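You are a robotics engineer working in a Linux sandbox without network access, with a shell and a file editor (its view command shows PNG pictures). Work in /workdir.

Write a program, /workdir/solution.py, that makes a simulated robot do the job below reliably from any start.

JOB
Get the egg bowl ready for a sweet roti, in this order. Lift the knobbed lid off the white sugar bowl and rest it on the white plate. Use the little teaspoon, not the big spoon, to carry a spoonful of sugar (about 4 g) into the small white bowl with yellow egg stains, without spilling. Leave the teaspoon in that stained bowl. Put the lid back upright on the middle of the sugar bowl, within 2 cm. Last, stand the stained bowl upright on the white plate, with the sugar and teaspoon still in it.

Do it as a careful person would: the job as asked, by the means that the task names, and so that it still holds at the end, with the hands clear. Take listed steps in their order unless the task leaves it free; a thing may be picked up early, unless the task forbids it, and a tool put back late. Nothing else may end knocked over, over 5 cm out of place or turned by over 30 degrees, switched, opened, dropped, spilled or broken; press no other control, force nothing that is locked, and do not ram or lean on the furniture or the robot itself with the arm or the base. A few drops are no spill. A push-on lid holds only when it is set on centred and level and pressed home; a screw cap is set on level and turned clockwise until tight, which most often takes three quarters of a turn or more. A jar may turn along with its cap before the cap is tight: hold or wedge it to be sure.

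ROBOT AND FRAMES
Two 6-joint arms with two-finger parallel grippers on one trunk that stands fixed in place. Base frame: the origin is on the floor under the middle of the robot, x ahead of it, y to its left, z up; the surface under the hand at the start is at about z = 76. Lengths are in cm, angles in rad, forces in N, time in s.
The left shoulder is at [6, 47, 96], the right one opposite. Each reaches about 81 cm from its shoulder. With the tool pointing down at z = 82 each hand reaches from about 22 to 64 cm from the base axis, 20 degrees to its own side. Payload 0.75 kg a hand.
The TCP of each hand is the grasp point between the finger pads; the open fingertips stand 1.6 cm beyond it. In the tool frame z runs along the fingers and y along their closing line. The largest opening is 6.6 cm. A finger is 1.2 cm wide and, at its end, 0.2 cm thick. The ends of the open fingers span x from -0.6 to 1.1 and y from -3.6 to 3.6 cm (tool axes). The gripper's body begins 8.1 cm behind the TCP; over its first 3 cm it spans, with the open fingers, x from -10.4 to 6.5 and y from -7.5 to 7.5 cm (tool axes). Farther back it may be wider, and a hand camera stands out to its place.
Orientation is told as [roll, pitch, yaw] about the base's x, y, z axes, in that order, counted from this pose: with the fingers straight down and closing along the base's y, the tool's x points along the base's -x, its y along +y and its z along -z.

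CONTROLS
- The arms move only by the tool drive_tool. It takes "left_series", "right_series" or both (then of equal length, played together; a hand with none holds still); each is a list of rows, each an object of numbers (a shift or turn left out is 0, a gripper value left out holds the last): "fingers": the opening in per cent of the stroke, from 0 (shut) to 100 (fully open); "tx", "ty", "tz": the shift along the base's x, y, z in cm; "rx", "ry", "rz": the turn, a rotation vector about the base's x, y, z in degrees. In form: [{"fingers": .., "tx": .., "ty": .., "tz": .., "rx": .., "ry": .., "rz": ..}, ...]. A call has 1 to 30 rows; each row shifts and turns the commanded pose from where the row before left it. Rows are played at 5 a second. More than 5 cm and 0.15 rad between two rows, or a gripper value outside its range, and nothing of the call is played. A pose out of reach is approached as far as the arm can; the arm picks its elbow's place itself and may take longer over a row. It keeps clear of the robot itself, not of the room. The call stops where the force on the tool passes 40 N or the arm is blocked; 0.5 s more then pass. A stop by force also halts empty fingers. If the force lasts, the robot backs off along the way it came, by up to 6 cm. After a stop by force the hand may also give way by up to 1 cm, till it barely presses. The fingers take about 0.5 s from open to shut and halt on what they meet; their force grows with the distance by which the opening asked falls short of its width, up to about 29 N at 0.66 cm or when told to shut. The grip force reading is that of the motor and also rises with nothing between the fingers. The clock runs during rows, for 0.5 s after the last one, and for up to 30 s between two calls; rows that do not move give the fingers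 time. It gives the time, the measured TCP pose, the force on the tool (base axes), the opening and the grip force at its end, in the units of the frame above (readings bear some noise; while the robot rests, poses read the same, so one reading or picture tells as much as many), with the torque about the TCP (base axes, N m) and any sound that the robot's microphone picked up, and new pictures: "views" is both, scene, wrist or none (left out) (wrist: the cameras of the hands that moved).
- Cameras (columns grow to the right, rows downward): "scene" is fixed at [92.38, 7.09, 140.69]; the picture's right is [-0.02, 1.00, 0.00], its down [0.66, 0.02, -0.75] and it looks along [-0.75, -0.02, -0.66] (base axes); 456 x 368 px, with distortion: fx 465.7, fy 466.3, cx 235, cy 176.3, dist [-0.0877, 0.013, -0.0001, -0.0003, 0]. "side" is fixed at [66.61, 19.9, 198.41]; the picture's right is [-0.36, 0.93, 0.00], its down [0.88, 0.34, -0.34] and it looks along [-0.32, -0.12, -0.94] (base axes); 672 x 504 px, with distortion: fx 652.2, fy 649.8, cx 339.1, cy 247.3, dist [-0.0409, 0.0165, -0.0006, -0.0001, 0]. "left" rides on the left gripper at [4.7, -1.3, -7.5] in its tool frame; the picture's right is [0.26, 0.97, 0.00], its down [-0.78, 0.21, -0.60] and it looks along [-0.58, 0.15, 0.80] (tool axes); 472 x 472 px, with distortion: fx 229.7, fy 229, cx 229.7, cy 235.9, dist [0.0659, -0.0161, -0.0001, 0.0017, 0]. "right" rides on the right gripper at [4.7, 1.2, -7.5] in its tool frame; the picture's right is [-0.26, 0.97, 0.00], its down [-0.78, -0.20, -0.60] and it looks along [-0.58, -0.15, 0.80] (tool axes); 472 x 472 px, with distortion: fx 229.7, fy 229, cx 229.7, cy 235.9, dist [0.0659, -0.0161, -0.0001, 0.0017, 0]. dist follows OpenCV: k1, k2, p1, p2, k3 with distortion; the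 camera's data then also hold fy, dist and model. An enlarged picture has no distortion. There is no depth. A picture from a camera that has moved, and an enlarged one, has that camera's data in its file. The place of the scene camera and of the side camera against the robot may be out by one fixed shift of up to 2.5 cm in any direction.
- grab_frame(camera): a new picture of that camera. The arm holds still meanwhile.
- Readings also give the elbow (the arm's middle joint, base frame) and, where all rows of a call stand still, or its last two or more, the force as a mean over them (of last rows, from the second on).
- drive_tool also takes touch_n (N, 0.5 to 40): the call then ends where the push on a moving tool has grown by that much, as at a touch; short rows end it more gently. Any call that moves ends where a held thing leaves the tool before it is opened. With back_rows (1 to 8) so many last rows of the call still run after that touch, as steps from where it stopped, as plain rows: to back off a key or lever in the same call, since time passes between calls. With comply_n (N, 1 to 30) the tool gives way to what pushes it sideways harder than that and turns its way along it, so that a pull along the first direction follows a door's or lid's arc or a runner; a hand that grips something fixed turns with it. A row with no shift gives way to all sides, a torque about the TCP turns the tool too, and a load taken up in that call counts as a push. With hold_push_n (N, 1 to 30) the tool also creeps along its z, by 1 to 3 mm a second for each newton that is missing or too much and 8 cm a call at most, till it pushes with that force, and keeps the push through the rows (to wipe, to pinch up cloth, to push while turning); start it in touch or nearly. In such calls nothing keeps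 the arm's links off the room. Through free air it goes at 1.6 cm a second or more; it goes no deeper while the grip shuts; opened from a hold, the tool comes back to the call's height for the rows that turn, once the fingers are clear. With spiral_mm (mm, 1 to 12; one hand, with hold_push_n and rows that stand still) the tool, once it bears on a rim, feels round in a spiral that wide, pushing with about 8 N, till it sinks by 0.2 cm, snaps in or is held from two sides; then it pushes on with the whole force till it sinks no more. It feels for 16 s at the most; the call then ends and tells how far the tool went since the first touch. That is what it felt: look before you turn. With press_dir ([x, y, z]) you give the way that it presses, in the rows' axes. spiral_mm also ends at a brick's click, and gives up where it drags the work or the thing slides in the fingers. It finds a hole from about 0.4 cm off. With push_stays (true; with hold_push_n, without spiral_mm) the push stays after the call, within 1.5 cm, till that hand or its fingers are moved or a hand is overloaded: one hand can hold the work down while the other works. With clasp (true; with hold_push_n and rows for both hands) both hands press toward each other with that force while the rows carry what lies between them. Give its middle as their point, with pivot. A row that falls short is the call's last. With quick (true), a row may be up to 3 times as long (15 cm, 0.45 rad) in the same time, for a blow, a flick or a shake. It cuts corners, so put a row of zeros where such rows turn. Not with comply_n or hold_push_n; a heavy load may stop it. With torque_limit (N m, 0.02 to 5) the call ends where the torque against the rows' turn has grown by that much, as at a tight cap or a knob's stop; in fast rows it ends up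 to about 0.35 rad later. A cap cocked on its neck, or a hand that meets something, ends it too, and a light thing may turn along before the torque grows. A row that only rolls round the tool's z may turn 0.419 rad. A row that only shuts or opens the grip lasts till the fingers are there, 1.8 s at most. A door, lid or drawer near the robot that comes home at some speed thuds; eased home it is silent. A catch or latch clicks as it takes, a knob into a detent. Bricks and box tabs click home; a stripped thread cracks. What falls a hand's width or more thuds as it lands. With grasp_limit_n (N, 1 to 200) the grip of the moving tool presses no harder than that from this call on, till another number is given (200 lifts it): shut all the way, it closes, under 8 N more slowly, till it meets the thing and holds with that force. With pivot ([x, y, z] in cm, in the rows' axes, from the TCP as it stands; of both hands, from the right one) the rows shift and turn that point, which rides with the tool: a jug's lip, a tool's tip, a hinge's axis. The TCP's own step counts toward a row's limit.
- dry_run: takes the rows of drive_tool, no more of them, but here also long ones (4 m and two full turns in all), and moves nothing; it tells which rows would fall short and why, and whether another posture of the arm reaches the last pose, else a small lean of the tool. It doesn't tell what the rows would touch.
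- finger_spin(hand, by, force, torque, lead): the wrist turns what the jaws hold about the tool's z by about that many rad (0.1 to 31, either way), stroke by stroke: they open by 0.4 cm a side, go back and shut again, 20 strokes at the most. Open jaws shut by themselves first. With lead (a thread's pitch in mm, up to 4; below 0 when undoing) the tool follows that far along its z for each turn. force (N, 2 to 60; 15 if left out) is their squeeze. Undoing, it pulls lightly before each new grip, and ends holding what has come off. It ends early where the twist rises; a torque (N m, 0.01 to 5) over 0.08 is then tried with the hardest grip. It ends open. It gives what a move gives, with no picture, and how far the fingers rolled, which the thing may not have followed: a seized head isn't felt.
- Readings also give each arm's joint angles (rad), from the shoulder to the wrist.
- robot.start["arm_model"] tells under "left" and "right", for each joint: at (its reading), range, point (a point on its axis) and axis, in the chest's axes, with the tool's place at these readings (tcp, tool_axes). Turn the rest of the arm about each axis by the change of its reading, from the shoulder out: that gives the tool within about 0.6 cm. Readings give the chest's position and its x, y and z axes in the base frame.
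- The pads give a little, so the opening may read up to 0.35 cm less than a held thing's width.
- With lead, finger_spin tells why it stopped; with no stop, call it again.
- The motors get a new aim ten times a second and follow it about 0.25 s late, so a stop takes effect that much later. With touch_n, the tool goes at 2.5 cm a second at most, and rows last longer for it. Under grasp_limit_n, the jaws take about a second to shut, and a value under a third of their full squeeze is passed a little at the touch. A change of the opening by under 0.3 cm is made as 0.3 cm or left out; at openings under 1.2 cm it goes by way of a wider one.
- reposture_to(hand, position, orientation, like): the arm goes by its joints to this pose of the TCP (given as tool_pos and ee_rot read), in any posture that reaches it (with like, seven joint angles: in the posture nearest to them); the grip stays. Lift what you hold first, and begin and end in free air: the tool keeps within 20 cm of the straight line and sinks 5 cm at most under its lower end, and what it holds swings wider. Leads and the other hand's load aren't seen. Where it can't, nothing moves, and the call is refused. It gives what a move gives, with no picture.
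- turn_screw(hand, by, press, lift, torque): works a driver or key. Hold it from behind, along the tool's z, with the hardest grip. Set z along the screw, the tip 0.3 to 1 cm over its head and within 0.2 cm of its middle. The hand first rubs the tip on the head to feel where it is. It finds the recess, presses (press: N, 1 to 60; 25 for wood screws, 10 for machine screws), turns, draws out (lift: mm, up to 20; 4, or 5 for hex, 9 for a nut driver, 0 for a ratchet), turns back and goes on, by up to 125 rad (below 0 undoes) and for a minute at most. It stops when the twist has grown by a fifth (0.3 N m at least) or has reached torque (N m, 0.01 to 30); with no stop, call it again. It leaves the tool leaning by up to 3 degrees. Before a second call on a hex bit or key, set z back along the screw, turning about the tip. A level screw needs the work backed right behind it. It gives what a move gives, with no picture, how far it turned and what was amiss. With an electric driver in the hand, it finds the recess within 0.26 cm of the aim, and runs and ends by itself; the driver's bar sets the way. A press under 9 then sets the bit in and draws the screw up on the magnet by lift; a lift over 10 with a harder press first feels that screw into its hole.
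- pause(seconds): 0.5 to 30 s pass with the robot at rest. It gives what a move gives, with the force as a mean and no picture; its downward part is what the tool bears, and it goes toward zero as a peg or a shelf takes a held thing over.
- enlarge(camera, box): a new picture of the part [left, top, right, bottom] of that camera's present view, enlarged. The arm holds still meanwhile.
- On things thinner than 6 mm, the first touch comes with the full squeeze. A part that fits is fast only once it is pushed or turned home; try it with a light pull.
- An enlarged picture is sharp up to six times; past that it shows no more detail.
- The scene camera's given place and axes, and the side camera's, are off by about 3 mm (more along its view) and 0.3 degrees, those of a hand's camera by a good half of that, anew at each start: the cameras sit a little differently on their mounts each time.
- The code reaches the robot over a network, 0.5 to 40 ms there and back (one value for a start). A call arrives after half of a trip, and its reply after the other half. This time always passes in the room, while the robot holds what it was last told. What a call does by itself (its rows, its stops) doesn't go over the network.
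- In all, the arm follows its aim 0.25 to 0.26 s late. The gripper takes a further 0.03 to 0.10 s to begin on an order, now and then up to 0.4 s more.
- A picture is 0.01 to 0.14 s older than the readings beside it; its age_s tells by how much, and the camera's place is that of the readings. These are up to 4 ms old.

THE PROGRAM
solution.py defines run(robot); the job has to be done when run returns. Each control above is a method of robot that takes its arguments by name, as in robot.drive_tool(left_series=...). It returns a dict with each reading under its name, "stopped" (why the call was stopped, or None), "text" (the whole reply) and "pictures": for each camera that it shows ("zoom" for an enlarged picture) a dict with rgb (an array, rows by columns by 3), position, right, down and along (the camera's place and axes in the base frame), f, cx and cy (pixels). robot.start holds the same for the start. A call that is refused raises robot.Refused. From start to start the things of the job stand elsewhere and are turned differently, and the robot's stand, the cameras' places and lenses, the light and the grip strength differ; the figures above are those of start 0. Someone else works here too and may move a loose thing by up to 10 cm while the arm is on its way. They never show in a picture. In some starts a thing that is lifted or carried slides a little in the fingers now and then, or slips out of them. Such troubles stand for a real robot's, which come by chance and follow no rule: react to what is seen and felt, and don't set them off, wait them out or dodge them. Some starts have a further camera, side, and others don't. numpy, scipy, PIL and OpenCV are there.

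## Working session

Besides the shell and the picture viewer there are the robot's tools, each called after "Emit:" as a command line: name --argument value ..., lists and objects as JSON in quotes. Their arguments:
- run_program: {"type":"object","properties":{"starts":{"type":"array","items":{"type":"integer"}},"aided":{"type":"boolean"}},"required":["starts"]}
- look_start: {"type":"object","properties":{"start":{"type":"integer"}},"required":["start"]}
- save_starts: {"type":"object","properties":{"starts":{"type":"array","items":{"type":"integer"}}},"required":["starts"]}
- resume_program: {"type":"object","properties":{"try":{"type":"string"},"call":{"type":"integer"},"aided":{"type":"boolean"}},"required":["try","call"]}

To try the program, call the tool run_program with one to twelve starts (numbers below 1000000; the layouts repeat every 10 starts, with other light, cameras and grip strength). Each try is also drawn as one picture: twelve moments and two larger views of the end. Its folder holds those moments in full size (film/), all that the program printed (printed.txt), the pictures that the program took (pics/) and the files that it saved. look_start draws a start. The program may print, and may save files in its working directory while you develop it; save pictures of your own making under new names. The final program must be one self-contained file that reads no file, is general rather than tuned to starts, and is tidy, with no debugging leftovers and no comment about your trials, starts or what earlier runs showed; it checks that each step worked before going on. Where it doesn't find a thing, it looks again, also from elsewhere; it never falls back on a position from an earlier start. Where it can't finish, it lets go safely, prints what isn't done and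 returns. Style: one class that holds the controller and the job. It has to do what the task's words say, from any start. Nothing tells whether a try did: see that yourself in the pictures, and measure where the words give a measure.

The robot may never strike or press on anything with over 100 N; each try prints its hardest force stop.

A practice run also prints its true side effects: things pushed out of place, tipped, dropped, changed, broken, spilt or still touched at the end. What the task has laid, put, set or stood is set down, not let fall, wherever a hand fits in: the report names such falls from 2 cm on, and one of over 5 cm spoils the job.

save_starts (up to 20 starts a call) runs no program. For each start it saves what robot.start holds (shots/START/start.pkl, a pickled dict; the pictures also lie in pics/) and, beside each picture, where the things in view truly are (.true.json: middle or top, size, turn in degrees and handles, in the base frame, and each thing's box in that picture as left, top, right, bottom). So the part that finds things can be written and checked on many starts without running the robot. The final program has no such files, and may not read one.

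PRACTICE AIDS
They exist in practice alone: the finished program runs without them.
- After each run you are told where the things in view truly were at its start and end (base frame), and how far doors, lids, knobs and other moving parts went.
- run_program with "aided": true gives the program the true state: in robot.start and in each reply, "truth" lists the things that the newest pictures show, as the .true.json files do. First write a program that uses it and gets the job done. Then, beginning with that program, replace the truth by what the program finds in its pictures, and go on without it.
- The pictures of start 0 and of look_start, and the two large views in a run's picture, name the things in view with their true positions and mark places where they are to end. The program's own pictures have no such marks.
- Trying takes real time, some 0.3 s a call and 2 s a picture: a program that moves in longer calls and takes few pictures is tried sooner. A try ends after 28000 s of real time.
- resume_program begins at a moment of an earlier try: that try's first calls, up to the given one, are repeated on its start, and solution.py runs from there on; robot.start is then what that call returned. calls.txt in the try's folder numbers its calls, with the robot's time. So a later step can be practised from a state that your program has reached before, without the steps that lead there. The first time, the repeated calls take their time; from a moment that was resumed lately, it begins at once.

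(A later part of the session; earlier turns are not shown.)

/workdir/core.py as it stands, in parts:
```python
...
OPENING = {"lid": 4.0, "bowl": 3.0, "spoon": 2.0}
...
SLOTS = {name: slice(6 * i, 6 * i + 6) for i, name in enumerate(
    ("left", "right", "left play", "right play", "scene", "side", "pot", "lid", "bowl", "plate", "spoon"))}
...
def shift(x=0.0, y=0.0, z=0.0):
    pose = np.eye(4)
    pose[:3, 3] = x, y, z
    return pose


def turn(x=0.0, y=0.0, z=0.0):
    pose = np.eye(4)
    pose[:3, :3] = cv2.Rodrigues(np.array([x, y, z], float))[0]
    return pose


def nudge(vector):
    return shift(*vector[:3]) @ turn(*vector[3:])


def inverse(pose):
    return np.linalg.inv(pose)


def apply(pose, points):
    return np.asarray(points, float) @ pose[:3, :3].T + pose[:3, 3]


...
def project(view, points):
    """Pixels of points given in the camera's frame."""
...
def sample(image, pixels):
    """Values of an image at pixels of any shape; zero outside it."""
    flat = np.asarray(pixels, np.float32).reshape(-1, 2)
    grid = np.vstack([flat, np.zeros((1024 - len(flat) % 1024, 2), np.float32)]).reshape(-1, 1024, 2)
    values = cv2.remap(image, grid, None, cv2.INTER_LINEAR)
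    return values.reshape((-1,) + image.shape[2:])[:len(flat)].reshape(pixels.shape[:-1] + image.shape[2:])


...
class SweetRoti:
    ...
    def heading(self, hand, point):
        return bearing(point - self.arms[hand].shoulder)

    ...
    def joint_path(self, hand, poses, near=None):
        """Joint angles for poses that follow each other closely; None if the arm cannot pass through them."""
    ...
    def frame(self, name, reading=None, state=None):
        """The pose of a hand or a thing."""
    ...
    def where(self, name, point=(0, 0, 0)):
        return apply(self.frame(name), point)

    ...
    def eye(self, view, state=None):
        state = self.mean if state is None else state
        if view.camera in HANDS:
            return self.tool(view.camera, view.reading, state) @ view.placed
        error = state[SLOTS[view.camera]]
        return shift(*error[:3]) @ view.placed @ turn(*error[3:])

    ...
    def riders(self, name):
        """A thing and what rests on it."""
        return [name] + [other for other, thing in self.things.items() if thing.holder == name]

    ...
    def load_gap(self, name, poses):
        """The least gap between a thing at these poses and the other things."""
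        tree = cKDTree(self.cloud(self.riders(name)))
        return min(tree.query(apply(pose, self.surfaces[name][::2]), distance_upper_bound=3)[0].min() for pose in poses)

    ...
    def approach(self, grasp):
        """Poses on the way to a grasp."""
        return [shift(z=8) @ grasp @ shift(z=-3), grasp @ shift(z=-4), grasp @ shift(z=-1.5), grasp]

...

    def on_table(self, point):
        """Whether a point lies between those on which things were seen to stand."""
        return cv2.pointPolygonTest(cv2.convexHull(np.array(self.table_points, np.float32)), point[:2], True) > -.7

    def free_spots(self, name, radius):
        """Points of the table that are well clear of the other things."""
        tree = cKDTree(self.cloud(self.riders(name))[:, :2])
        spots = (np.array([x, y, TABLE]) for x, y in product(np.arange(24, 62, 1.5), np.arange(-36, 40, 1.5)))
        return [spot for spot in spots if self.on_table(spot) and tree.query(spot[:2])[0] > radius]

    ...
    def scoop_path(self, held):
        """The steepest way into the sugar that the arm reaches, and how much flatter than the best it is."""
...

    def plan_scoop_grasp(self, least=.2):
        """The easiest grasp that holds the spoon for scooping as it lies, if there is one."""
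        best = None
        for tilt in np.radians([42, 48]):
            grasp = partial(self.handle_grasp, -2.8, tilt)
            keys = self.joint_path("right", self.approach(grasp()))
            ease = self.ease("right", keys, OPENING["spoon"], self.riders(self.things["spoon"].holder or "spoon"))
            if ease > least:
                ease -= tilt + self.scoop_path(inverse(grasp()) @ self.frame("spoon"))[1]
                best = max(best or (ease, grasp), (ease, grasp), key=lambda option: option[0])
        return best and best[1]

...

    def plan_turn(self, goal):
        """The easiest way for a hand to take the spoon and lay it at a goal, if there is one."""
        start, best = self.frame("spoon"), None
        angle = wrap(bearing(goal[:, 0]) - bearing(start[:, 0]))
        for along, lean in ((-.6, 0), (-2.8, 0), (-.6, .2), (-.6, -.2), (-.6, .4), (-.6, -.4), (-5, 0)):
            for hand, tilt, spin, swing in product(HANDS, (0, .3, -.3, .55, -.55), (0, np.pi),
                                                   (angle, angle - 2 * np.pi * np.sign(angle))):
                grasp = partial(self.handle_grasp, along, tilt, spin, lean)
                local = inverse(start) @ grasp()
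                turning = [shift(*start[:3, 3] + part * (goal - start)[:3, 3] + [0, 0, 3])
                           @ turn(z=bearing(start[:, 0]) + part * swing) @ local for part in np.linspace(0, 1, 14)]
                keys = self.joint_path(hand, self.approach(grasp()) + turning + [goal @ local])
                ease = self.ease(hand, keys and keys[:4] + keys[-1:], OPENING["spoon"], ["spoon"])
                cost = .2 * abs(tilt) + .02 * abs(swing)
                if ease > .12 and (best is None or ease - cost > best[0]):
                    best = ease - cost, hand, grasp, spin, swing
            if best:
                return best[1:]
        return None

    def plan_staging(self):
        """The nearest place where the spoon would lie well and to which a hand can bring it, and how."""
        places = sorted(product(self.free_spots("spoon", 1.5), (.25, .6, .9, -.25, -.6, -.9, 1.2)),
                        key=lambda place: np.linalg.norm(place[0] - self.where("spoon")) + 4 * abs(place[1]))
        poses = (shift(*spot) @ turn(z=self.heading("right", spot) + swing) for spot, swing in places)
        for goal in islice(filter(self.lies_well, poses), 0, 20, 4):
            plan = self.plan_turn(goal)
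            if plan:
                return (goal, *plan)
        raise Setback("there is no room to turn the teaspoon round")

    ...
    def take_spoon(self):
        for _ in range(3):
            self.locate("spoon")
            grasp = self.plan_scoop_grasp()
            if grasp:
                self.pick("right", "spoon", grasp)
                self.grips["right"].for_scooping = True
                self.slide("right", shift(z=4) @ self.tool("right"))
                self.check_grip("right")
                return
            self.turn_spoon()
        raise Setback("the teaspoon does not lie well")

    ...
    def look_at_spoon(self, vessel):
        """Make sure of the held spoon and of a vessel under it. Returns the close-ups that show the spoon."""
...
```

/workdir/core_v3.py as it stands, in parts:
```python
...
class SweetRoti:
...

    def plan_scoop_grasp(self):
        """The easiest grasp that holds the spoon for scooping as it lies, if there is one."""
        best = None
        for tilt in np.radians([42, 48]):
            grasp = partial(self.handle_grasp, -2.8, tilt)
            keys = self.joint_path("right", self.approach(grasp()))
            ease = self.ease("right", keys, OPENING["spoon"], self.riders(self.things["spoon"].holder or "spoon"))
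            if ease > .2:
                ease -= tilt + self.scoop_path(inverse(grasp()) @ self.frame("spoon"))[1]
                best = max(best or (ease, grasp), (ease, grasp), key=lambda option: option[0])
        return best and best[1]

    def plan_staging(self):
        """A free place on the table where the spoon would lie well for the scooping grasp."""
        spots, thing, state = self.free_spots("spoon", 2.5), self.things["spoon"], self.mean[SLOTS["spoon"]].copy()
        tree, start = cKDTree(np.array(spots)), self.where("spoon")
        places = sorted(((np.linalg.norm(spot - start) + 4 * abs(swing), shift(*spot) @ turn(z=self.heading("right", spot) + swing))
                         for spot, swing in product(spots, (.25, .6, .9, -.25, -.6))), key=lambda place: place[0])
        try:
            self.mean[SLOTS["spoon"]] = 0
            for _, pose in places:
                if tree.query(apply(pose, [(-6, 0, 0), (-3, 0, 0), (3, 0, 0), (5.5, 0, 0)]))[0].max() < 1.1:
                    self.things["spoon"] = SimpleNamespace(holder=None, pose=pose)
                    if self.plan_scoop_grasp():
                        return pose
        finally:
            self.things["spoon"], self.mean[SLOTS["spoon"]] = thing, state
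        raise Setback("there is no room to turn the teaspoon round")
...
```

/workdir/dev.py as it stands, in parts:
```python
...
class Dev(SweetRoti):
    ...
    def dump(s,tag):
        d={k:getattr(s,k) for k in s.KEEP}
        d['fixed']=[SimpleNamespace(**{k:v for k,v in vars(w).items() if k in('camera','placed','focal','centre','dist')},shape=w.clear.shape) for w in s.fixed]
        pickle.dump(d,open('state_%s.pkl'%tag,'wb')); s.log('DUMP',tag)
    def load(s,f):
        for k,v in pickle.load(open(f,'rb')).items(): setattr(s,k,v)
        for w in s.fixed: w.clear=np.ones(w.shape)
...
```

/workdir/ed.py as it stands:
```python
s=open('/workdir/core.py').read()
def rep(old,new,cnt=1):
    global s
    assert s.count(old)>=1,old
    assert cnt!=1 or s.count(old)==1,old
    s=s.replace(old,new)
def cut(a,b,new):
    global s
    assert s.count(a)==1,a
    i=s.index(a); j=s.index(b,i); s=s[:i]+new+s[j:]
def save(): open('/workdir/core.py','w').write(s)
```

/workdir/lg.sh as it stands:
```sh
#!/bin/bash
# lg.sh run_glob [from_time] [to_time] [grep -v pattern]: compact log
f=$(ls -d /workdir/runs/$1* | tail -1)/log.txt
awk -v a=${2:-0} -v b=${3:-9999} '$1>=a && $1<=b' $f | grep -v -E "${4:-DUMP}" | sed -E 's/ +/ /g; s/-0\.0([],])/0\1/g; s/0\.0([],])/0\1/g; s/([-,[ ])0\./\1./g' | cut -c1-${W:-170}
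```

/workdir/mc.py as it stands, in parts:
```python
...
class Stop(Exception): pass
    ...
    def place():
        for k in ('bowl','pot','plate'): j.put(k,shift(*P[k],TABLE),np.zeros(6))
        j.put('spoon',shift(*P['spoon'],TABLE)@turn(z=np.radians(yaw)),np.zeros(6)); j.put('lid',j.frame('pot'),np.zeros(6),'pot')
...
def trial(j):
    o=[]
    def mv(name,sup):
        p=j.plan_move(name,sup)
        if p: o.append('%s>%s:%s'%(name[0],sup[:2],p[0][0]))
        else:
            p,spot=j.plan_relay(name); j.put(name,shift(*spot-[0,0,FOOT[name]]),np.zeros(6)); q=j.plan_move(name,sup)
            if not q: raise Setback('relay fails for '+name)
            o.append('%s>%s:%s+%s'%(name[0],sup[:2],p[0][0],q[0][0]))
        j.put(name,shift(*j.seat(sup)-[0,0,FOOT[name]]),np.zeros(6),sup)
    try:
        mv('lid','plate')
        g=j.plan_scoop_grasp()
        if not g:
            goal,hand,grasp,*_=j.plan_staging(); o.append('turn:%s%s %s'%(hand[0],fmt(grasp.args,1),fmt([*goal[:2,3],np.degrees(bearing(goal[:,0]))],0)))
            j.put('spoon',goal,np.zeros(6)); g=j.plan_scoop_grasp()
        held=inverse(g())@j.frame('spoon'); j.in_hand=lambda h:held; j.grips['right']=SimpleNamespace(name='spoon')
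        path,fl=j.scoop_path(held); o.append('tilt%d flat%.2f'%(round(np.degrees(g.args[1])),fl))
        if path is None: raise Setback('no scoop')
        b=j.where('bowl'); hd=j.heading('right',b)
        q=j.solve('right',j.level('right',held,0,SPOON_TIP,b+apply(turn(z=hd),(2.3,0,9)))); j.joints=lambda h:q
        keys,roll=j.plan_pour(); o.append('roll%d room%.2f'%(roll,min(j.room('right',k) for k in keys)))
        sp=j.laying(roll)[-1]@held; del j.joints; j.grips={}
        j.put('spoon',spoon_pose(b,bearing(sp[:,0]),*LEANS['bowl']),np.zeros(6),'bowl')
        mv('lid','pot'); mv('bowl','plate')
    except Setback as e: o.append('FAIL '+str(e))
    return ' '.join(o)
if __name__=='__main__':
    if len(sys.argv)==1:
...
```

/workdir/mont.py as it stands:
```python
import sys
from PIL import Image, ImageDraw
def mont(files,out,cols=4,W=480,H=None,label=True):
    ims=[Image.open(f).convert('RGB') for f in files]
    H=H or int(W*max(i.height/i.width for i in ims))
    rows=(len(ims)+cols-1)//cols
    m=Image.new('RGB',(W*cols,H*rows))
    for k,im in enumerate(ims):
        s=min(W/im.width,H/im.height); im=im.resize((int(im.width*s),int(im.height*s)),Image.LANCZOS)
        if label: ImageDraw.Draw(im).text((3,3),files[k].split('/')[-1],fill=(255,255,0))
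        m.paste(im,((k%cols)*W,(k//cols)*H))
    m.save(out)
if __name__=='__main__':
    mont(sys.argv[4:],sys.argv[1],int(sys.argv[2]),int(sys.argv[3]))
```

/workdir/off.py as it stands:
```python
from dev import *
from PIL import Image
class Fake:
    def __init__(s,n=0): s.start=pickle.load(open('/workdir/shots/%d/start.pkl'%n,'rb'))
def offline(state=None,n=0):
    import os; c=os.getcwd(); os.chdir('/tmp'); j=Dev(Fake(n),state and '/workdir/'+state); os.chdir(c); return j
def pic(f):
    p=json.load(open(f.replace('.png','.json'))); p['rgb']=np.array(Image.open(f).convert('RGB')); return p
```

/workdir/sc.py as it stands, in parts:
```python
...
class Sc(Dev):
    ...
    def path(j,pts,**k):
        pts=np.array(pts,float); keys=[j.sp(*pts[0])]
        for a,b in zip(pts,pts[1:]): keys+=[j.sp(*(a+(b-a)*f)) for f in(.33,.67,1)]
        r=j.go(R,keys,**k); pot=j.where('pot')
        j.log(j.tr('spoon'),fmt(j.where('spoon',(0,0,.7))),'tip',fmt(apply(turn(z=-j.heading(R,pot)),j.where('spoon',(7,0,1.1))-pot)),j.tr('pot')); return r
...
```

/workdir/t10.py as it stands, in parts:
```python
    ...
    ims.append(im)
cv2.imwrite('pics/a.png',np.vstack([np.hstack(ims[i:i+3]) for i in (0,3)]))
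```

```bash
cd /workdir && python3 - <<'E'
from ed import *
cut("    def on_table(","    def free_spots(",'''    def inland(self, point):
        """How far a point lies inside the part of the table on which things were seen to stand."""
        return cv2.pointPolygonTest(cv2.convexHull(np.array(self.table_points, np.float32)), point[:2], True)

''')
rep("if self.on_table(spot) and","if self.inland(spot) > -.5 and")
cut("    def plan_scoop_grasp(","    def plan_turn(",'''    def plan_scoop_grasp(self):
        """The easiest grasp that holds the spoon for scooping as it lies, if there is one, and its ease."""
        best = None, -np.inf
        for tilt in np.radians([42, 48]):
            grasp = partial(self.handle_grasp, -2.8, tilt)
            keys = self.joint_path("right", self.approach(grasp()))
            ease = self.ease("right", keys, OPENING["spoon"], self.riders(self.things["spoon"].holder or "spoon"))
            if ease > .2:
                ease -= tilt + self.scoop_path(inverse(grasp()) @ self.frame("spoon"))[1]
                best = max(best, (grasp, ease), key=lambda option: option[1])
        return best

    def staging_places(self):
        """Poses on the table, the nearest first, in which the spoon would lie ready for scooping; each with its merit."""
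        thing, start = self.things["spoon"], self.where("spoon")
        for spot, swing in sorted(product(self.free_spots("spoon", 1.5), (.25, .6, .9, -.25, -.6, -.9, 1.2)),
                                  key=lambda place: np.linalg.norm(place[0] - start) + 4 * abs(place[1])):
            pose = shift(*spot) @ turn(z=self.heading("right", spot) + swing)
            inland = min(map(self.inland, apply(pose, [(-4, 0, 0), (4.5, 0, 0)])))
            if inland > -.5 and self.load_gap("spoon", [pose]) > 1.4:
                self.things["spoon"] = SimpleNamespace(holder=None, pose=pose @ inverse(nudge(self.mean[SLOTS["spoon"]])))
                grasp, ease = self.plan_scoop_grasp()
                self.things["spoon"] = thing
                if grasp:
                    yield pose, ease + .04 * min(inland, 2.5) - .1 * abs(swing)

''')
cut("    def plan_staging(","            plan = self.plan_turn(goal)",'''    def plan_staging(self):
        """A place where the spoon would lie well and to which a hand can bring it, and how."""
        for goal, _ in sorted(islice(self.staging_places(), 40), key=lambda place: -place[1])[::7]:
''')
rep("            grasp = self.plan_scoop_grasp()\n","            grasp = self.plan_scoop_grasp()[0]\n")
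save()
E
sed -i 's/g=j.plan_scoop_grasp()/g=j.plan_scoop_grasp()[0]/g' mc.py; python3 mc.py | grep turn;  (OMP_NUM_THREADS=1 timeout 500 python3 mc.py spoon,plate 50 > /tmp/a.txt 2>&1 & OMP_NUM_THREADS=1 timeout 500 python3 mc.py bowl,pot 50 > /tmp/b.txt 2>&1; wait); cat /tmp/a.txt /tmp/b.txt | cut -c1-150
python3 - <<'E'
s=open('/workdir/dev.py').read()
s=s.replace("    KEEP=(",'''    def look_at_spoon(s,vessel):
        r=super().look_at_spoon(vessel)
        if s.sugar=='spoon':
            s.nl=getattr(s,'nl',0)+1
            pickle.dump([(vessel,v.camera,inverse(s.eye(v))@s.frame('spoon'),v.focal,v.centre,v.image.astype(np.uint8)) for v in r],open('load%d.pkl'%s.nl,'wb'))
        return r
    def discover(s,view,name,anywhere=False):
        r=super().discover(view,name,anywhere)
        return r
    KEEP=(''')
open('/workdir/dev.py','w').write(s)
E
cat > solution.py <<'E'
import sys; sys.path.insert(0,'/workdir')
from dev import *
def run(robot):
    Dev(robot).run()
E
cp solution.py sol_dev.py
```

```text
3 l>pl:l turn:r[-0.6,0.0,3.1,0.0] [38.0,-2.0,41.0] tilt42 flat0.00 roll-30 room0.65 l>po:l b>pl:l 4s
4 l>pl:r turn:r[-0.6,0.3,0.0,0.0] [39.0,-6.0,37.0] tilt42 flat0.00 roll-30 room0.74 l>po:r b>pl:r 4s
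7 l>pl:l turn:r[-0.6,0.3,0.0,0.0] [38.0,3.0,43.0] tilt42 flat0.00 roll-30 room0.65 l>po:l b>pl:l 5s
8 l>pl:l turn:r[-0.6,0.3,0.0,0.0] [38.0,-4.0,39.0] tilt42 flat0.00 roll-30 room0.65 l>po:l b>pl:l 5s
9 l>pl:l turn:r[-0.6,0.6,0.0,0.0] [39.0,2.0,41.0] tilt42 flat0.00 roll-30 room0.65 l>po:l b>pl:l 4s
spoon 0 [8.0,2.0] l>pl:l FAIL there is no room to turn the teaspoon round 9s
bowl 4 [-8.0,3.0] l>pl:r FAIL there is no room to turn the teaspoon round 5s
bowl 4 [-5.0,1.0] l>pl:r FAIL there is no room to turn the teaspoon round 5s
bowl 4 [-7.0,1.0] l>pl:r FAIL there is no room to turn the teaspoon round 4s
pot 7 [-7.0,0.0] l>pl:l turn:l[-0.6,-0.3,3.1,0.0] [38.0,4.0,44.0] tilt42 flat0.00 roll-30 room0.65 l>po:l b>pl:l 8s
```

```bash
cd /workdir && python3 - <<'E'
from ed import *
rep('''            if inland > -.5 and self.load_gap("spoon", [pose]) > 1.4:
''','''            gap = self.load_gap("spoon", [pose]) if inland > -.5 else 0
            if gap > 1.4:
''')
rep("ease + .04 * min(inland, 2.5) - .1 * abs(swing)","ease + .04 * min(inland, 2.5) + .05 * min(gap, 3) - .1 * abs(swing)")
save()
E
python3 mc.py | grep turn
```

```text
3 l>pl:l turn:r[-0.6,0.0,3.1,0.0] [38.0,-2.0,41.0] tilt42 flat0.00 roll-30 room0.65 l>po:l b>pl:l 4s
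4 l>pl:r turn:r[-0.6,0.3,0.0,0.0] [38.0,-4.0,39.0] tilt42 flat0.00 roll-30 room0.74 l>po:r b>pl:r 5s
7 l>pl:l turn:r[-0.6,0.3,0.0,0.0] [38.0,3.0,43.0] tilt42 flat0.00 roll-30 room0.65 l>po:l b>pl:l 5s
8 l>pl:l turn:r[-0.6,0.3,0.0,0.0] [38.0,-2.0,41.0] tilt42 flat0.00 roll-30 room0.65 l>po:l b>pl:l 6s
9 l>pl:l turn:r[-0.6,0.6,0.0,0.0] [39.0,2.0,41.0] tilt42 flat0.00 roll-30 room0.65 l>po:l b>pl:l 5s
```

Emit:
run_program --starts '[33,34,36,38,39,41]' --aided true

```text
start 33: the program ran to its end; ended at 283 s after 193 calls; force stops 0; side effects: none; picture: runs/020_start33/film.png
truly, at the start (base frame, cm): sugar bowl lid middle [43.0, -15.0, 83.6], turned 90.0 degrees; used plate middle [41.7, 22.0, 77.0], turned 166.0 degrees; teaspoon middle [32.7, -1.9, 76.7], turned -124.0 degrees; sugar bowl middle [43.0, -15.0, 79.2], turned 90.0 degrees; small white bowl middle [49.0, -1.9, 79.1], turned 90.0 degrees; eggshell chip middle [52.0, 6.6, 76.2], turned 90.0 degrees; steel spoon middle [55.4, -8.8, 76.7], turned 27.0 degrees; big-blistered roti middle [62.3, -33.2, 80.4]; square steel pan middle [66.0, 7.4, 81.0], turned 56.0 degrees
truly, at the end (base frame, cm): sugar bowl lid middle [43.0, -15.1, 83.6], turned 90.0 degrees; used plate middle [41.7, 22.0, 77.0], turned 166.0 degrees; teaspoon middle [45.0, 18.7, 81.8], turned 138.0 degrees; sugar bowl middle [43.0, -15.0, 79.2], turned 90.0 degrees; small white bowl middle [41.9, 21.9, 79.7], turned 104.0 degrees; dough ball middle [39.5, 49.1, 78.1]; dough ball middle [39.2, 57.6, 78.1]; dough ball middle [47.9, 49.5, 78.1]; dough tray middle [43.5, 58.0, 76.9], turned 92.0 degrees; gas knob middle [29.3, -49.3, 66.0], turned to 0.0 degrees (shut 0.0, open 150.0); dough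 ball middle [47.6, 58.0, 78.1]; dough ball middle [39.0, 66.2, 78.1]; dough ball middle [47.4, 66.6, 78.1]; big-blistered roti middle [62.3, -33.2, 80.4]; dark-freckled roti middle [61.7, -49.7, 80.3]
truly, parts that move: gas knob turns from 0 (shut) to 150 (open) degrees: 0 at the start, 0 to 0 on the way, 0 at the end

start 34: the program ran to its end; ended at 275 s after 192 calls; force stops 0; side effects: none; picture: runs/020_start34/film.png
truly, at the start (base frame, cm): sugar bowl lid middle [43.0, -20.0, 83.6], turned 90.0 degrees; used plate middle [35.1, 12.2, 77.0], turned -92.0 degrees; teaspoon middle [34.7, -15.9, 76.7], turned -94.0 degrees; sugar bowl middle [43.0, -20.0, 79.2], turned 90.0 degrees; small white bowl middle [49.0, -6.9, 79.1], turned 90.0 degrees; eggshell chip middle [52.0, 1.6, 76.2], turned 90.0 degrees; steel spoon middle [55.4, -13.8, 76.7], turned 27.0 degrees
truly, at the end (base frame, cm): sugar bowl lid middle [43.0, -19.9, 83.6], turned 88.0 degrees; used plate middle [35.1, 12.2, 77.0], turned -92.0 degrees; teaspoon middle [37.2, 9.0, 81.5], turned 123.0 degrees; sugar bowl middle [43.0, -19.9, 79.2], turned 90.0 degrees; small white bowl middle [34.8, 11.8, 79.7], turned 92.0 degrees; dough ball middle [39.5, 44.1, 78.1]; dough ball middle [39.2, 52.6, 78.1]; dough ball middle [47.9, 44.5, 78.1]; dough tray middle [43.5, 53.0, 76.9], turned 92.0 degrees; dough ball middle [47.6, 53.0, 78.1]; dough ball middle [39.0, 61.2, 78.1]; gas knob middle [29.3, -54.3, 66.0], turned to 0.0 degrees (shut 0.0, open 150.0); dough ball middle [47.4, 61.6, 78.1]; big-blistered roti middle [62.3, -38.2, 80.4]; dark-freckled roti middle [61.7, -54.7, 80.3]
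truly, parts that move: gas knob turns from 0 (shut) to 150 (open) degrees: 0 at the start, 0 to 0 on the way, 0 at the end

start 36: the program ran to its end; ended at 285 s after 185 calls; force stops 0; side effects: none; picture: runs/020_start36/film.png
truly, at the start (base frame, cm): sugar bowl lid middle [43.0, -15.0, 83.6], turned 90.0 degrees; used plate middle [41.3, 22.6, 77.0], turned 150.0 degrees; teaspoon middle [32.3, -0.3, 76.7], turned 86.0 degrees; sugar bowl middle [43.0, -15.0, 79.2], turned 90.0 degrees; small white bowl middle [49.0, -1.9, 79.1], turned 90.0 degrees; steel spoon middle [55.4, -8.8, 76.7], turned 27.0 degrees; eggshell chip middle [52.0, 6.6, 76.2], turned 90.0 degrees; big-blistered roti middle [62.3, -33.2, 80.4]; square steel pan middle [66.0, 7.4, 81.0], turned 56.0 degrees
truly, at the end (base frame, cm): sugar bowl lid middle [43.0, -15.0, 83.6], turned 92.0 degrees; used plate middle [41.3, 22.6, 77.0], turned 150.0 degrees; teaspoon middle [38.4, 24.7, 81.9], turned -42.0 degrees; sugar bowl middle [43.0, -14.9, 79.2], turned 91.0 degrees; small white bowl middle [41.4, 22.1, 79.7], turned 108.0 degrees; dough ball middle [39.5, 49.1, 78.1]; dough ball middle [39.2, 57.6, 78.1]; dough ball middle [47.9, 49.5, 78.1]; dough tray middle [43.5, 58.0, 76.9], turned 92.0 degrees; gas knob middle [29.3, -49.3, 66.0], turned to 0.0 degrees (shut 0.0, open 150.0); dough ball middle [47.6, 58.0, 78.1]; dough ball middle [39.0, 66.2, 78.1]; big-blistered roti middle [62.3, -33.2, 80.4]; dough ball middle [47.4, 66.6, 78.1]; dark-freckled roti middle [61.7, -49.7, 80.3]
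truly, parts that move: gas knob turns from 0 (shut) to 150 (open) degrees: 0 at the start, 0 to 0 on the way, 0 at the end

start 38: the program ran to its end; ended at 280 s after 193 calls; force stops 0; side effects: none; picture: runs/020_start38/film.png
truly, at the start (base frame, cm): sugar bowl lid middle [43.0, -15.0, 83.6], turned 90.0 degrees; used plate middle [40.7, 16.3, 77.0], turned -5.0 degrees; teaspoon middle [32.2, -8.3, 76.7], turned -60.0 degrees; sugar bowl middle [43.0, -15.0, 79.2], turned 90.0 degrees; small white bowl middle [49.0, -1.9, 79.1], turned 90.0 degrees; eggshell chip middle [52.0, 6.6, 76.2], turned 90.0 degrees; square steel pan middle [66.0, 7.4, 81.0], turned 56.0 degrees; steel spoon middle [55.4, -8.8, 76.7], turned 27.0 degrees; dough ball middle [39.5, 49.1, 78.1]
truly, at the end (base frame, cm): sugar bowl lid middle [43.1, -15.1, 83.6], turned 88.0 degrees; used plate middle [40.7, 16.3, 77.0], turned -5.0 degrees; teaspoon middle [41.5, 12.7, 81.5], turned 101.0 degrees; sugar bowl middle [43.0, -15.0, 79.2], turned 90.0 degrees; small white bowl middle [40.7, 16.1, 79.7], turned 96.0 degrees; dough ball middle [39.5, 49.1, 78.1]; dough ball middle [39.2, 57.6, 78.1]; dough ball middle [47.9, 49.5, 78.1]; dough tray middle [43.5, 58.0, 76.9], turned 92.0 degrees; gas knob middle [29.3, -49.3, 66.0], turned to 0.0 degrees (shut 0.0, open 150.0); dough ball middle [47.6, 58.0, 78.1]; dough ball middle [39.0, 66.2, 78.1]; dough ball middle [47.4, 66.6, 78.1]; big-blistered roti middle [62.3, -33.2, 80.4]; dark-freckled roti middle [61.7, -49.7, 80.3]
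truly, parts that move: gas knob turns from 0 (shut) to 150 (open) degrees: 0 at the start, 0 to 0 on the way, 0 at the end

start 39: the program ran to its end; ended at 292 s after 198 calls; force stops 0; side effects: none; picture: runs/020_start39/film.png
truly, at the start (base frame, cm): sugar bowl lid middle [43.0, -15.0, 83.6], turned 90.0 degrees; used plate middle [36.8, 21.5, 77.0], turned -95.0 degrees; teaspoon middle [33.6, -1.9, 76.7], turned 121.0 degrees; sugar bowl middle [43.0, -15.0, 79.2], turned 90.0 degrees; small white bowl middle [49.0, -1.9, 79.1], turned 90.0 degrees; eggshell chip middle [52.0, 6.6, 76.2], turned 90.0 degrees; square steel pan middle [66.0, 7.4, 81.0], turned 56.0 degrees; steel spoon middle [55.4, -8.8, 76.7], turned 27.0 degrees; dough ball middle [39.5, 49.1, 78.1]
truly, at the end (base frame, cm): sugar bowl lid middle [43.0, -15.1, 83.6], turned 92.0 degrees; used plate middle [36.8, 21.5, 77.0], turned -95.0 degrees; teaspoon middle [39.1, 19.0, 81.4], turned 134.0 degrees; sugar bowl middle [43.0, -15.0, 79.2], turned 90.0 degrees; small white bowl middle [36.9, 21.3, 79.7], turned 100.0 degrees; dough ball middle [39.5, 49.1, 78.1]; dough ball middle [39.2, 57.6, 78.1]; dough ball middle [47.9, 49.5, 78.1]; dough tray middle [43.5, 58.0, 76.9], turned 92.0 degrees; gas knob middle [29.3, -49.3, 66.0], turned to 0.0 degrees (shut 0.0, open 150.0); dough ball middle [47.6, 58.0, 78.1]; dough ball middle [39.0, 66.2, 78.1]; dough ball middle [47.4, 66.6, 78.1]; big-blistered roti middle [62.3, -33.2, 80.4]; dark-freckled roti middle [61.7, -49.7, 80.3]
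truly, parts that move: gas knob turns from 0 (shut) to 150 (open) degrees: 0 at the start, 0 to 0 on the way, 0 at the end

start 41: the program ran to its end; ended at 248 s after 171 calls; force stops 0; side effects: none; picture: runs/020_start41/film.png
truly, at the start (base frame, cm): sugar bowl lid middle [48.0, -10.0, 83.6], turned 90.0 degrees; used plate middle [45.2, 27.2, 77.0], turned 10.0 degrees; teaspoon middle [38.1, -0.5, 76.7], turned 75.0 degrees; sugar bowl middle [48.0, -10.0, 79.2], turned 90.0 degrees; small white bowl middle [54.0, 3.1, 79.1], turned 90.0 degrees; steel spoon middle [60.4, -3.8, 76.7], turned 27.0 degrees; eggshell chip middle [57.0, 11.6, 76.2], turned 90.0 degrees; big-blistered roti middle [67.3, -28.2, 80.4]
truly, at the end (base frame, cm): sugar bowl lid middle [48.1, -10.1, 83.6], turned 89.0 degrees; used plate middle [45.2, 27.2, 77.0], turned 10.0 degrees; teaspoon middle [48.2, 24.8, 81.5], turned 130.0 degrees; sugar bowl middle [48.0, -10.0, 79.2], turned 90.0 degrees; small white bowl middle [45.5, 27.1, 79.7], turned 107.0 degrees; dough ball middle [44.5, 54.1, 78.1]; gas knob middle [34.3, -44.3, 66.0], turned to 0.0 degrees (shut 0.0, open 150.0); dough ball middle [44.2, 62.6, 78.1]; dough ball middle [52.9, 54.5, 78.1]; dough tray middle [48.5, 63.0, 76.9], turned 92.0 degrees; dough ball middle [52.6, 63.0, 78.1]; dough ball middle [44.0, 71.2, 78.1]
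truly, parts that move: gas knob turns from 0 (shut) to 150 (open) degrees: 0 at the start, 0 to 0 on the way, 0 at the end
```

```bash
cd /workdir; for n in 33 34 36 38 39 41; do echo == $n $(cat runs/020_start$n/printed.txt); grep -E "SETBACK|PRINT|lay_spoon|FIND.*(True)" runs/020_start$n/log.txt | awk '$1>15' | cut -c1-110; done; for n in 33 38; do grep -B7 "grip r 0" runs/020_start$n/log.txt | grep -v obs | cut -c1-110 | sed -E 's/ +/ /g'; done
```

```text
== 33
 179.4   > lay_spoon -30
 281.4 PRINT Done.
== 34
 171.3   > lay_spoon -30
 273.0 PRINT Done.
== 36
 144.1   > lay_spoon -30
 233.3   FIND 70 scene spoon True 0.48/1.0 0.36/0.9 0.22/0.8 0.17/1.0 0.46/0.7 [37.4,23.4,83.1] bowl
 249.4   FIND 82 side spoon True 0.21/1.0 0.25/0.9 0.25/0.9 0.29/1.0 0.56/0.6 [38.8,24.4,82.3] bowl
 283.1 PRINT Done.
== 38
 171.5   > lay_spoon -30
 278.3 PRINT Done.
== 39
 182.5   > lay_spoon -30
 290.2 PRINT Done.
== 41
 142.4   > lay_spoon -60
 246.7 PRINT Done.
 79.2 go r [33.6,-1.6,79.1] err [-0.02,0.03,-0.13] F [2.0,4.0,6.0] w 2.01 dt 1
 80.7 go r [33.7,-1.5,78.6] err [0.17,0.28,0.13] F [-7.0,-11.0,5.0] w 2.01 dt 2
 81.8 go r [33.7,-1.5,78.1] err [0.21,0.18,0.37] F [10.0,16.0,10.0] w 2.01 dt 1
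 82.9 go r [33.7,-1.5,77.9] err [0.18,0.2,0.59] F [7.0,12.0,12.0] w 2.02 dt 1
 83.8 go r [33.7,-1.5,78.5] err [0.01,-0.09,-0.08] F [12.0,18.0,-9.0] w 2.01 dt 1
 85.2 grip r 0 0.48
--
 121.1 go r [34.3,-3.9,78.7] err [0.01,0.2,-0.04] F [-6.0,-10.0,7.0] w 2.04 dt 2
 122.4 go r [34.3,-3.9,78.2] err [0.17,-0.13,0.06] F [0.0,2.0,4.0] w 2.04 dt 1
 123.5 go r [34.3,-3.9,78.0] err [0.21,0.03,0.12] F [-4.0,-11.0,9.0] w 2.04 dt 1
 124.7 go r [34.3,-3.9,77.8] err [0.12,-0.08,0.24] F [4.0,3.0,5.0] w 2.04 dt 1
 125.8 go r [34.3,-3.9,77.6] err [0.09,0.05,0.47] F [-7.0,-13.0,11.0] w 2.06 dt 1
 126.9 go r [34.3,-3.9,78.1] err [0.05,0.15,0.21] F [3.0,8.0,-11.0] w 2.04 dt 1
 128.2 grip r 0 0.63
 82.0 go r [31.8,-7.6,79.2] err [0.05,0.11,-0.09] F [1.0,5.0,5.0] w 1.99 dt 2
 83.4 go r [32.2,-8.1,78.7] err [-0.06,0.13,-0.01] F [9.0,16.0,-7.0] w 1.99 dt 1
 84.5 go r [32.2,-8.1,78.3] err [0.04,0.07,-0.06] F [-4.0,-7.0,4.0] w 1.99 dt 1
 85.4 go r [32.2,-8.1,78.0] err [0.03,-0.02,-0.06] F [-2.0,-5.0,4.0] w 1.99 dt 1
 86.3 go r [32.2,-8.1,77.8] err [0.03,-0.02,0.16] F [-4.0,-4.0,9.0] w 1.99 dt 1
 87.2 go r [32.2,-8.1,78.1] err [0.04,-0.0,-0.03] F [4.0,10.0,-8.0] w 1.99 dt 1
 88.5 grip r 0 0.53
--
 116.9 go r [35.1,-4.1,78.7] err [0.05,-0.01,0.04] F [-7.0,-9.0,5.0] w 2.03 dt 2
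 118.2 go r [35.1,-4.1,78.2] err [0.2,-0.07,0.0] F [-4.0,-8.0,7.0] w 2.03 dt 1
 119.5 go r [35.1,-4.1,78.0] err [-0.05,-0.06,-0.09] F [1.0,-0.0,6.0] w 2.03 dt 1
 120.4 go r [35.1,-4.1,77.8] err [-0.04,0.08,0.18] F [-8.0,-11.0,11.0] w 2.03 dt 1
 121.8 go r [35.1,-4.1,78.1] err [-0.02,0.14,0.14] F [-1.0,1.0,-7.0] w 2.03 dt 1
 123.3 grip r 0 0.66
```

```bash
cd /workdir && cat > ld.py <<'E'
from dev import *
import glob
def flat(item,px=40):
    vessel,cam,E,f,c,im=item; v=SimpleNamespace(focal=f,centre=c,dist=np.zeros(5))
    u,w=np.meshgrid(np.arange(1.8,7.6,1/px),np.arange(-2,2,1/px)); P=np.stack([u,w,np.full_like(u,1.0)],-1)
    return sample(im,project(v,apply(E,P)))
if __name__=='__main__':
    rows=[]
    for d in sorted(glob.glob(sys.argv[1])):
        r=[]
        for f in sorted(glob.glob(d+'/load*.pkl')):
            for it in pickle.load(open(f,'rb')):
                im=flat(it)[...,::-1].copy(); cv2.putText(im,'%s %s %s'%(d.split('start')[1],it[0],it[1]),(2,12),0,.45,(0,255,255)); r.append(im)
        if r: rows.append(np.hstack((r+[r[0]*0]*4)[:4]))
    if len(rows)%2: rows.append(rows[0]*0)
    cv2.imwrite('pics/a.png',np.vstack([np.hstack(rows[i:i+2]) for i in range(0,len(rows),2)]))
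E
python3 ld.py 'runs/020*'
```

```text
(no output)
```

View /workdir/pics/a.png

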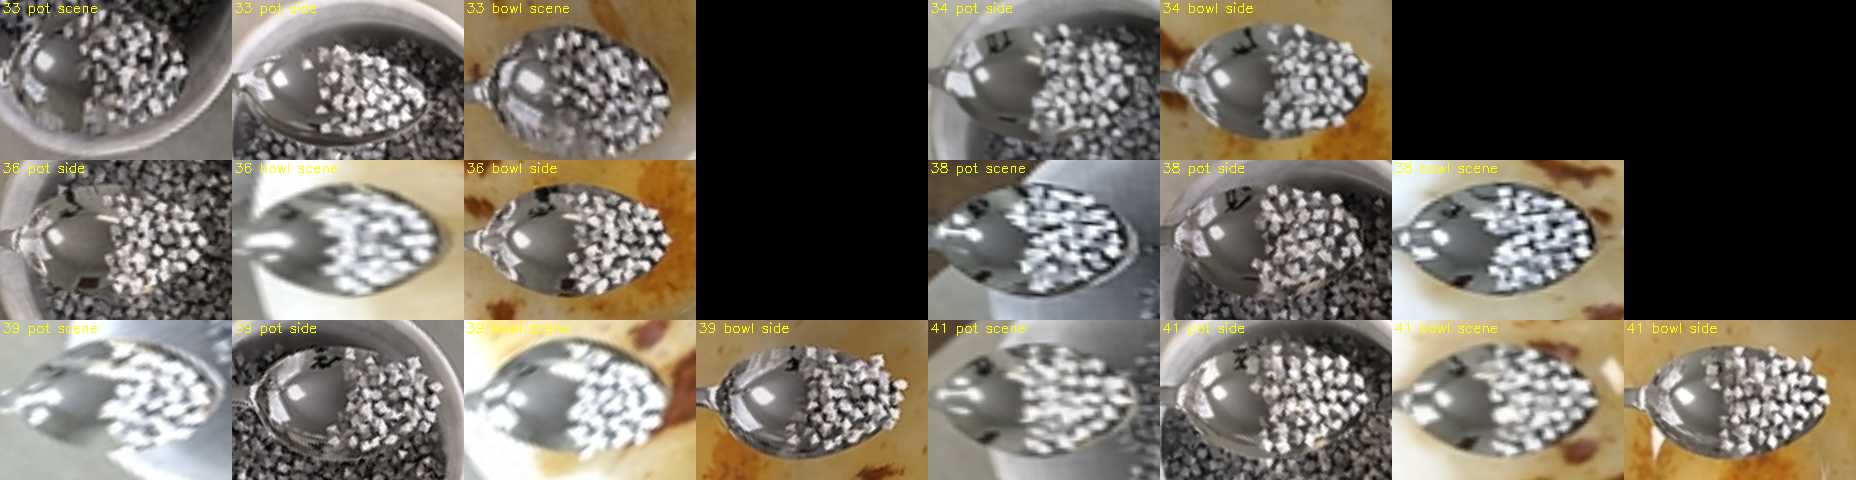

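```bash
cd /workdir && t=$(grep "move bowl" runs/020_start36/log.txt | head -1 | awk '{print $1}'); W=400 ./lg.sh 020_start36 $t 275 | sed -E "s/ (plate|lid|pot)\[[^]]*\](t[0-9/]*)?//g" | cut -c1-160 | head -60
```

```text
 208.9 grip l 6.6 6.61
 208.9 obs 58 left lid .83/62 -pot .96/5 spoon .46/29 st .9 | spoon[.6,-.6,.3]t40/38 bowl[.2,-.2,-.1]
 208.9 obs 59 scene bowl .73/130 lid .78/103 pot .77/63 spoon .44/128 st .8 | spoon[.5,-.5,.2]t40/38 bowl[.2,-.2,-.1]
 208.9 obs 60 scene bowl .74/130 lid .78/103 pot .80/61 spoon .47/136 st 2.0 | spoon[.2,-.4,.1]t39/38 bowl[.2,-.2,-.1]
 208.9 obs 61 scene bowl .70/133 lid .61/103 pot .71/58 plate .97/72 spoon .50/132 st .9 | spoon[.1,-.2,0]t39/38 bowl[.2,-.2,-.1]
 208.9 > move bowl plate
 208.9 obs 62 scene plate .95/72 st .1 | spoon[.1,-.2,0]t39/38 bowl[.2,-.2,-.1]
 208.9 obs 63 scene bowl .72/131 lid .77/103 pot .77/68 plate .96/22 spoon .50/135 st .6 | spoon[.1,-.2,0]t38/38 bowl[.2,-.2,-.1]
 208.9 > pick left bowl [.31,1.57,0] 1.5707963267948966
 208.9 > sight_in left
 215.2 go l [45.0,3.1,92.4] err [.02,-.3,.37] F [3.0,-5.0,-6.0] w 6.61 dt 6
 215.2 obs 64 left bowl .92/71 -plate 1.00/8 spoon .61/140 st 1.1 | spoon[.2,-.1,.1]t38/38 bowl[.2,-.2,-.1]
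 216.8 grip l 3.0 3.0
 218.6 go l [44.8,3.3,85.3] err [-.02,-.1,.13] F [4.0,-5.0,5.0] w 3.0 dt 2
 218.6 obs 65 left bowl .87/40 spoon .67/104 st .8 | spoon[.1,0,0]t38/38 bowl[.2,-.2,-.1]
 220.3 go l [45.3,2.7,82.9] err [.01,-.07,.06] F [-14.0,16.0,2.0] w 3.0 dt 2
 220.3 obs 66 left bowl .87/26 spoon .69/90 st .4 | spoon[.1,0,0]t38/38 bowl[.2,-.2,-.1]
 222.1 go l [45.6,2.3,81.5] err [.04,-.1,-.07] F [-14.0,16.0,4.0] w 3.0 dt 2
 223.5 grip l 0 .23
 223.5 > set_down left plate
 232.3 go l [36.9,25.7,84.5] err [.06,-.13,.11] F [3.0,-2.0,6.0] w .23 dt 9
 233.3 go l [36.9,25.7,84.5] err [-.02,-.12,-.01] F [4.0,-4.0,-2.0] w .23 dt 1
 233.3 obs 67 left -bowl .43/29 -plate .97/13 -spoon .23/85 st 2.2 | spoon[3.9,-3.9,-1.0]t38/121 bowl[.2,-.5,.8]t0/4
 233.3 obs 68 scene bowl .93/113 plate .93/51 -spoon .16/141 st 3.7 | spoon[4.0,-3.7,-2.0]t34/121 bowl[.2,-.2,.1]t4/4
 233.3 obs 69 scene bowl .95/113 plate .95/51 -spoon .15/140 st 2.2 | spoon[4.0,-3.6,-2.0]t34/121 bowl[.2,-.2,.1]t4/4
 233.3 teaspoon False .50+0.48 [55.3,7.8,76.0]
 233.3 FIND 70 scene spoon True .48/1.0 .36/0.9 .22/0.8 .17/1.0 .46/0.7 [37.4,23.4,83.1] bowl
 233.3 obs 71 side bowl .83/63 plate .93/64 -spoon .24/101 st 1.2 | spoon[-2.4,-.5,-1.5]t38/121 bowl[.2,-.2,0]t4/4
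 243.2 go r [30.1,4.2,102.2] err [.09,.14,.12] F [-8.0,-20,-7.0] w 6.61 dt 10
 243.2 obs 72 right bowl .71/132 plate .93/50 -spoon .25/129 st 1.4 | spoon[-2.4,-.5,-1.4]t40/121 bowl[.1,-.3,0]t5/4
 243.2 obs 73 side bowl .85/63 plate .92/64 -spoon .24/139 st 1.9 | spoon[4.0,-3.7,-2.0]t34/121 bowl[.2,-.3,.1]t4/4
 243.2 FIND 74 side spoon False .24/1.0 .25/1.0 .25/0.9 .27/1.0 .43/0.7 
 243.2 obs 75 left bowl .61/31 -plate .92/13 -spoon .24/93 st 2.2 | spoon[4.0,-3.7,-2.1]t34/121 bowl[.2,-.3,0]t5/4
 243.2 FIND 76 left spoon False .17/1.0 .27/0.7 .13/0.6 .21/0.6 .33/0.4 
 249.4 go l [36.9,25.7,83.4] err [-.05,-.02,-.05] F [4.0,-2.0,5.0] w .23 dt 6
 249.4 obs 77 left bowl .58/31 -plate .56/12 -spoon .24/89 st 1.5 | spoon[4.2,-3.8,-1.8]t38/125 bowl[.3,-.1,-.1]t1/1
 249.4 obs 78 scene bowl .96/140 plate .94/51 -spoon .12/145 st 1.6 | spoon[4.1,-3.8,-1.7]t38/125 bowl[.2,-.2,0]t1/1
 249.4 obs 79 scene bowl .96/142 plate .95/51 -spoon .18/142 st 1.8 | spoon[4.1,-3.8,-1.7]t39/125 bowl[.2,-.2,0]t1/1
 249.4 teaspoon False .51+0.46 [55.4,7.9,76.0]
 249.4 FIND 80 scene spoon False .46/1.0 .41/0.9 .21/0.8 .19/0.9 
 249.4 obs 81 side bowl .89/68 plate .92/64 -spoon .25/140 st 1.6 | spoon[4.1,-3.8,-1.7]t39/125 bowl[.2,-.2,0]t1/1
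 249.4 FIND 82 side spoon True .21/1.0 .25/0.9 .25/0.9 .29/1.0 .56/0.6 [38.8,24.4,82.3] bowl
 249.4 obs 83 scene bowl .97/141 plate .95/51 -spoon .31/75 st .9 | spoon[-.7,.4,-1.3]t36/125 bowl[.2,-.2,0]t1/1
 256.2 go r [31.4,5.2,101.4] err [-.03,.02,.09] F [-10,-22.0,-7.0] w 6.61 dt 7
 256.2 obs 84 right bowl .74/118 plate .91/49 -spoon .31/107 st 2.2 | spoon[-.7,.2,-1.4]t39/125 bowl[.2,-.3,0]t2/1
 256.2 obs 85 left bowl .74/30 -plate .59/12 -spoon .23/89 st 1.7 | spoon[4.2,-3.8,-1.8]t38/125 bowl[.3,-.1,0]t2/1
 256.2 FIND 86 left spoon False .23/0.6 .21/0.9 .16/0.7 .27/0.7 .38/0.5 
 260.7 go l [36.7,25.4,83.5] err [.05,-.04,.03] F [5.0,-4.0,-8.0] w .23 dt 4
 262.6 go l [36.7,25.4,82.3] err [.17,-.04,.16] F [-1.0,0,8.0] w .23 dt 2
 264.8 grip l 1.5 1.52
 266.9 go l [35.7,26.1,85.6] err [-.04,-.05,.05] F [10,-8.0,-7.0] w 1.52 dt 2
 268.7 go l [33.9,27.2,91.0] err [.1,0,.01] F [6.0,-4.0,-7.0] w 1.52 dt 2
 270.7 grip l 6.6 6.57
 270.7 obs 87 left bowl .86/80 plate .84/36 -spoon .25/134 st 1.6 | spoon[5.9,-5.0,-.4]t38/118 bowl[.2,-.2,0]
 270.7 obs 88 scene bowl .97/136 plate .94/51 -spoon .17/144 st 1.5 | spoon[5.9,-5.0,-.4]t38/118 bowl[.2,-.2,0]
 270.7 obs 89 scene bowl .96/135 plate .94/51 spoon .16/144 st 1.5 | spoon[6.1,-2.9,-2.7]t56/118 bowl[.2,-.2,0]
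 270.7 obs 90 scene bowl .95/135 lid .61/102 pot .56/81 plate .96/51 spoon .79/59 st .5 | spoon[6.1,-2.9,-2.7]t56/118 bowl[.2,-.2,0]
 270.7 > check_result
```

```bash
cd /workdir && d=runs/020_start36; python3 mont.py pics/a.png 3 600 $d/o063* $d/o064* $d/o066* $d/o067* $d/o068* $d/o071*
```

```text
(no output)
```

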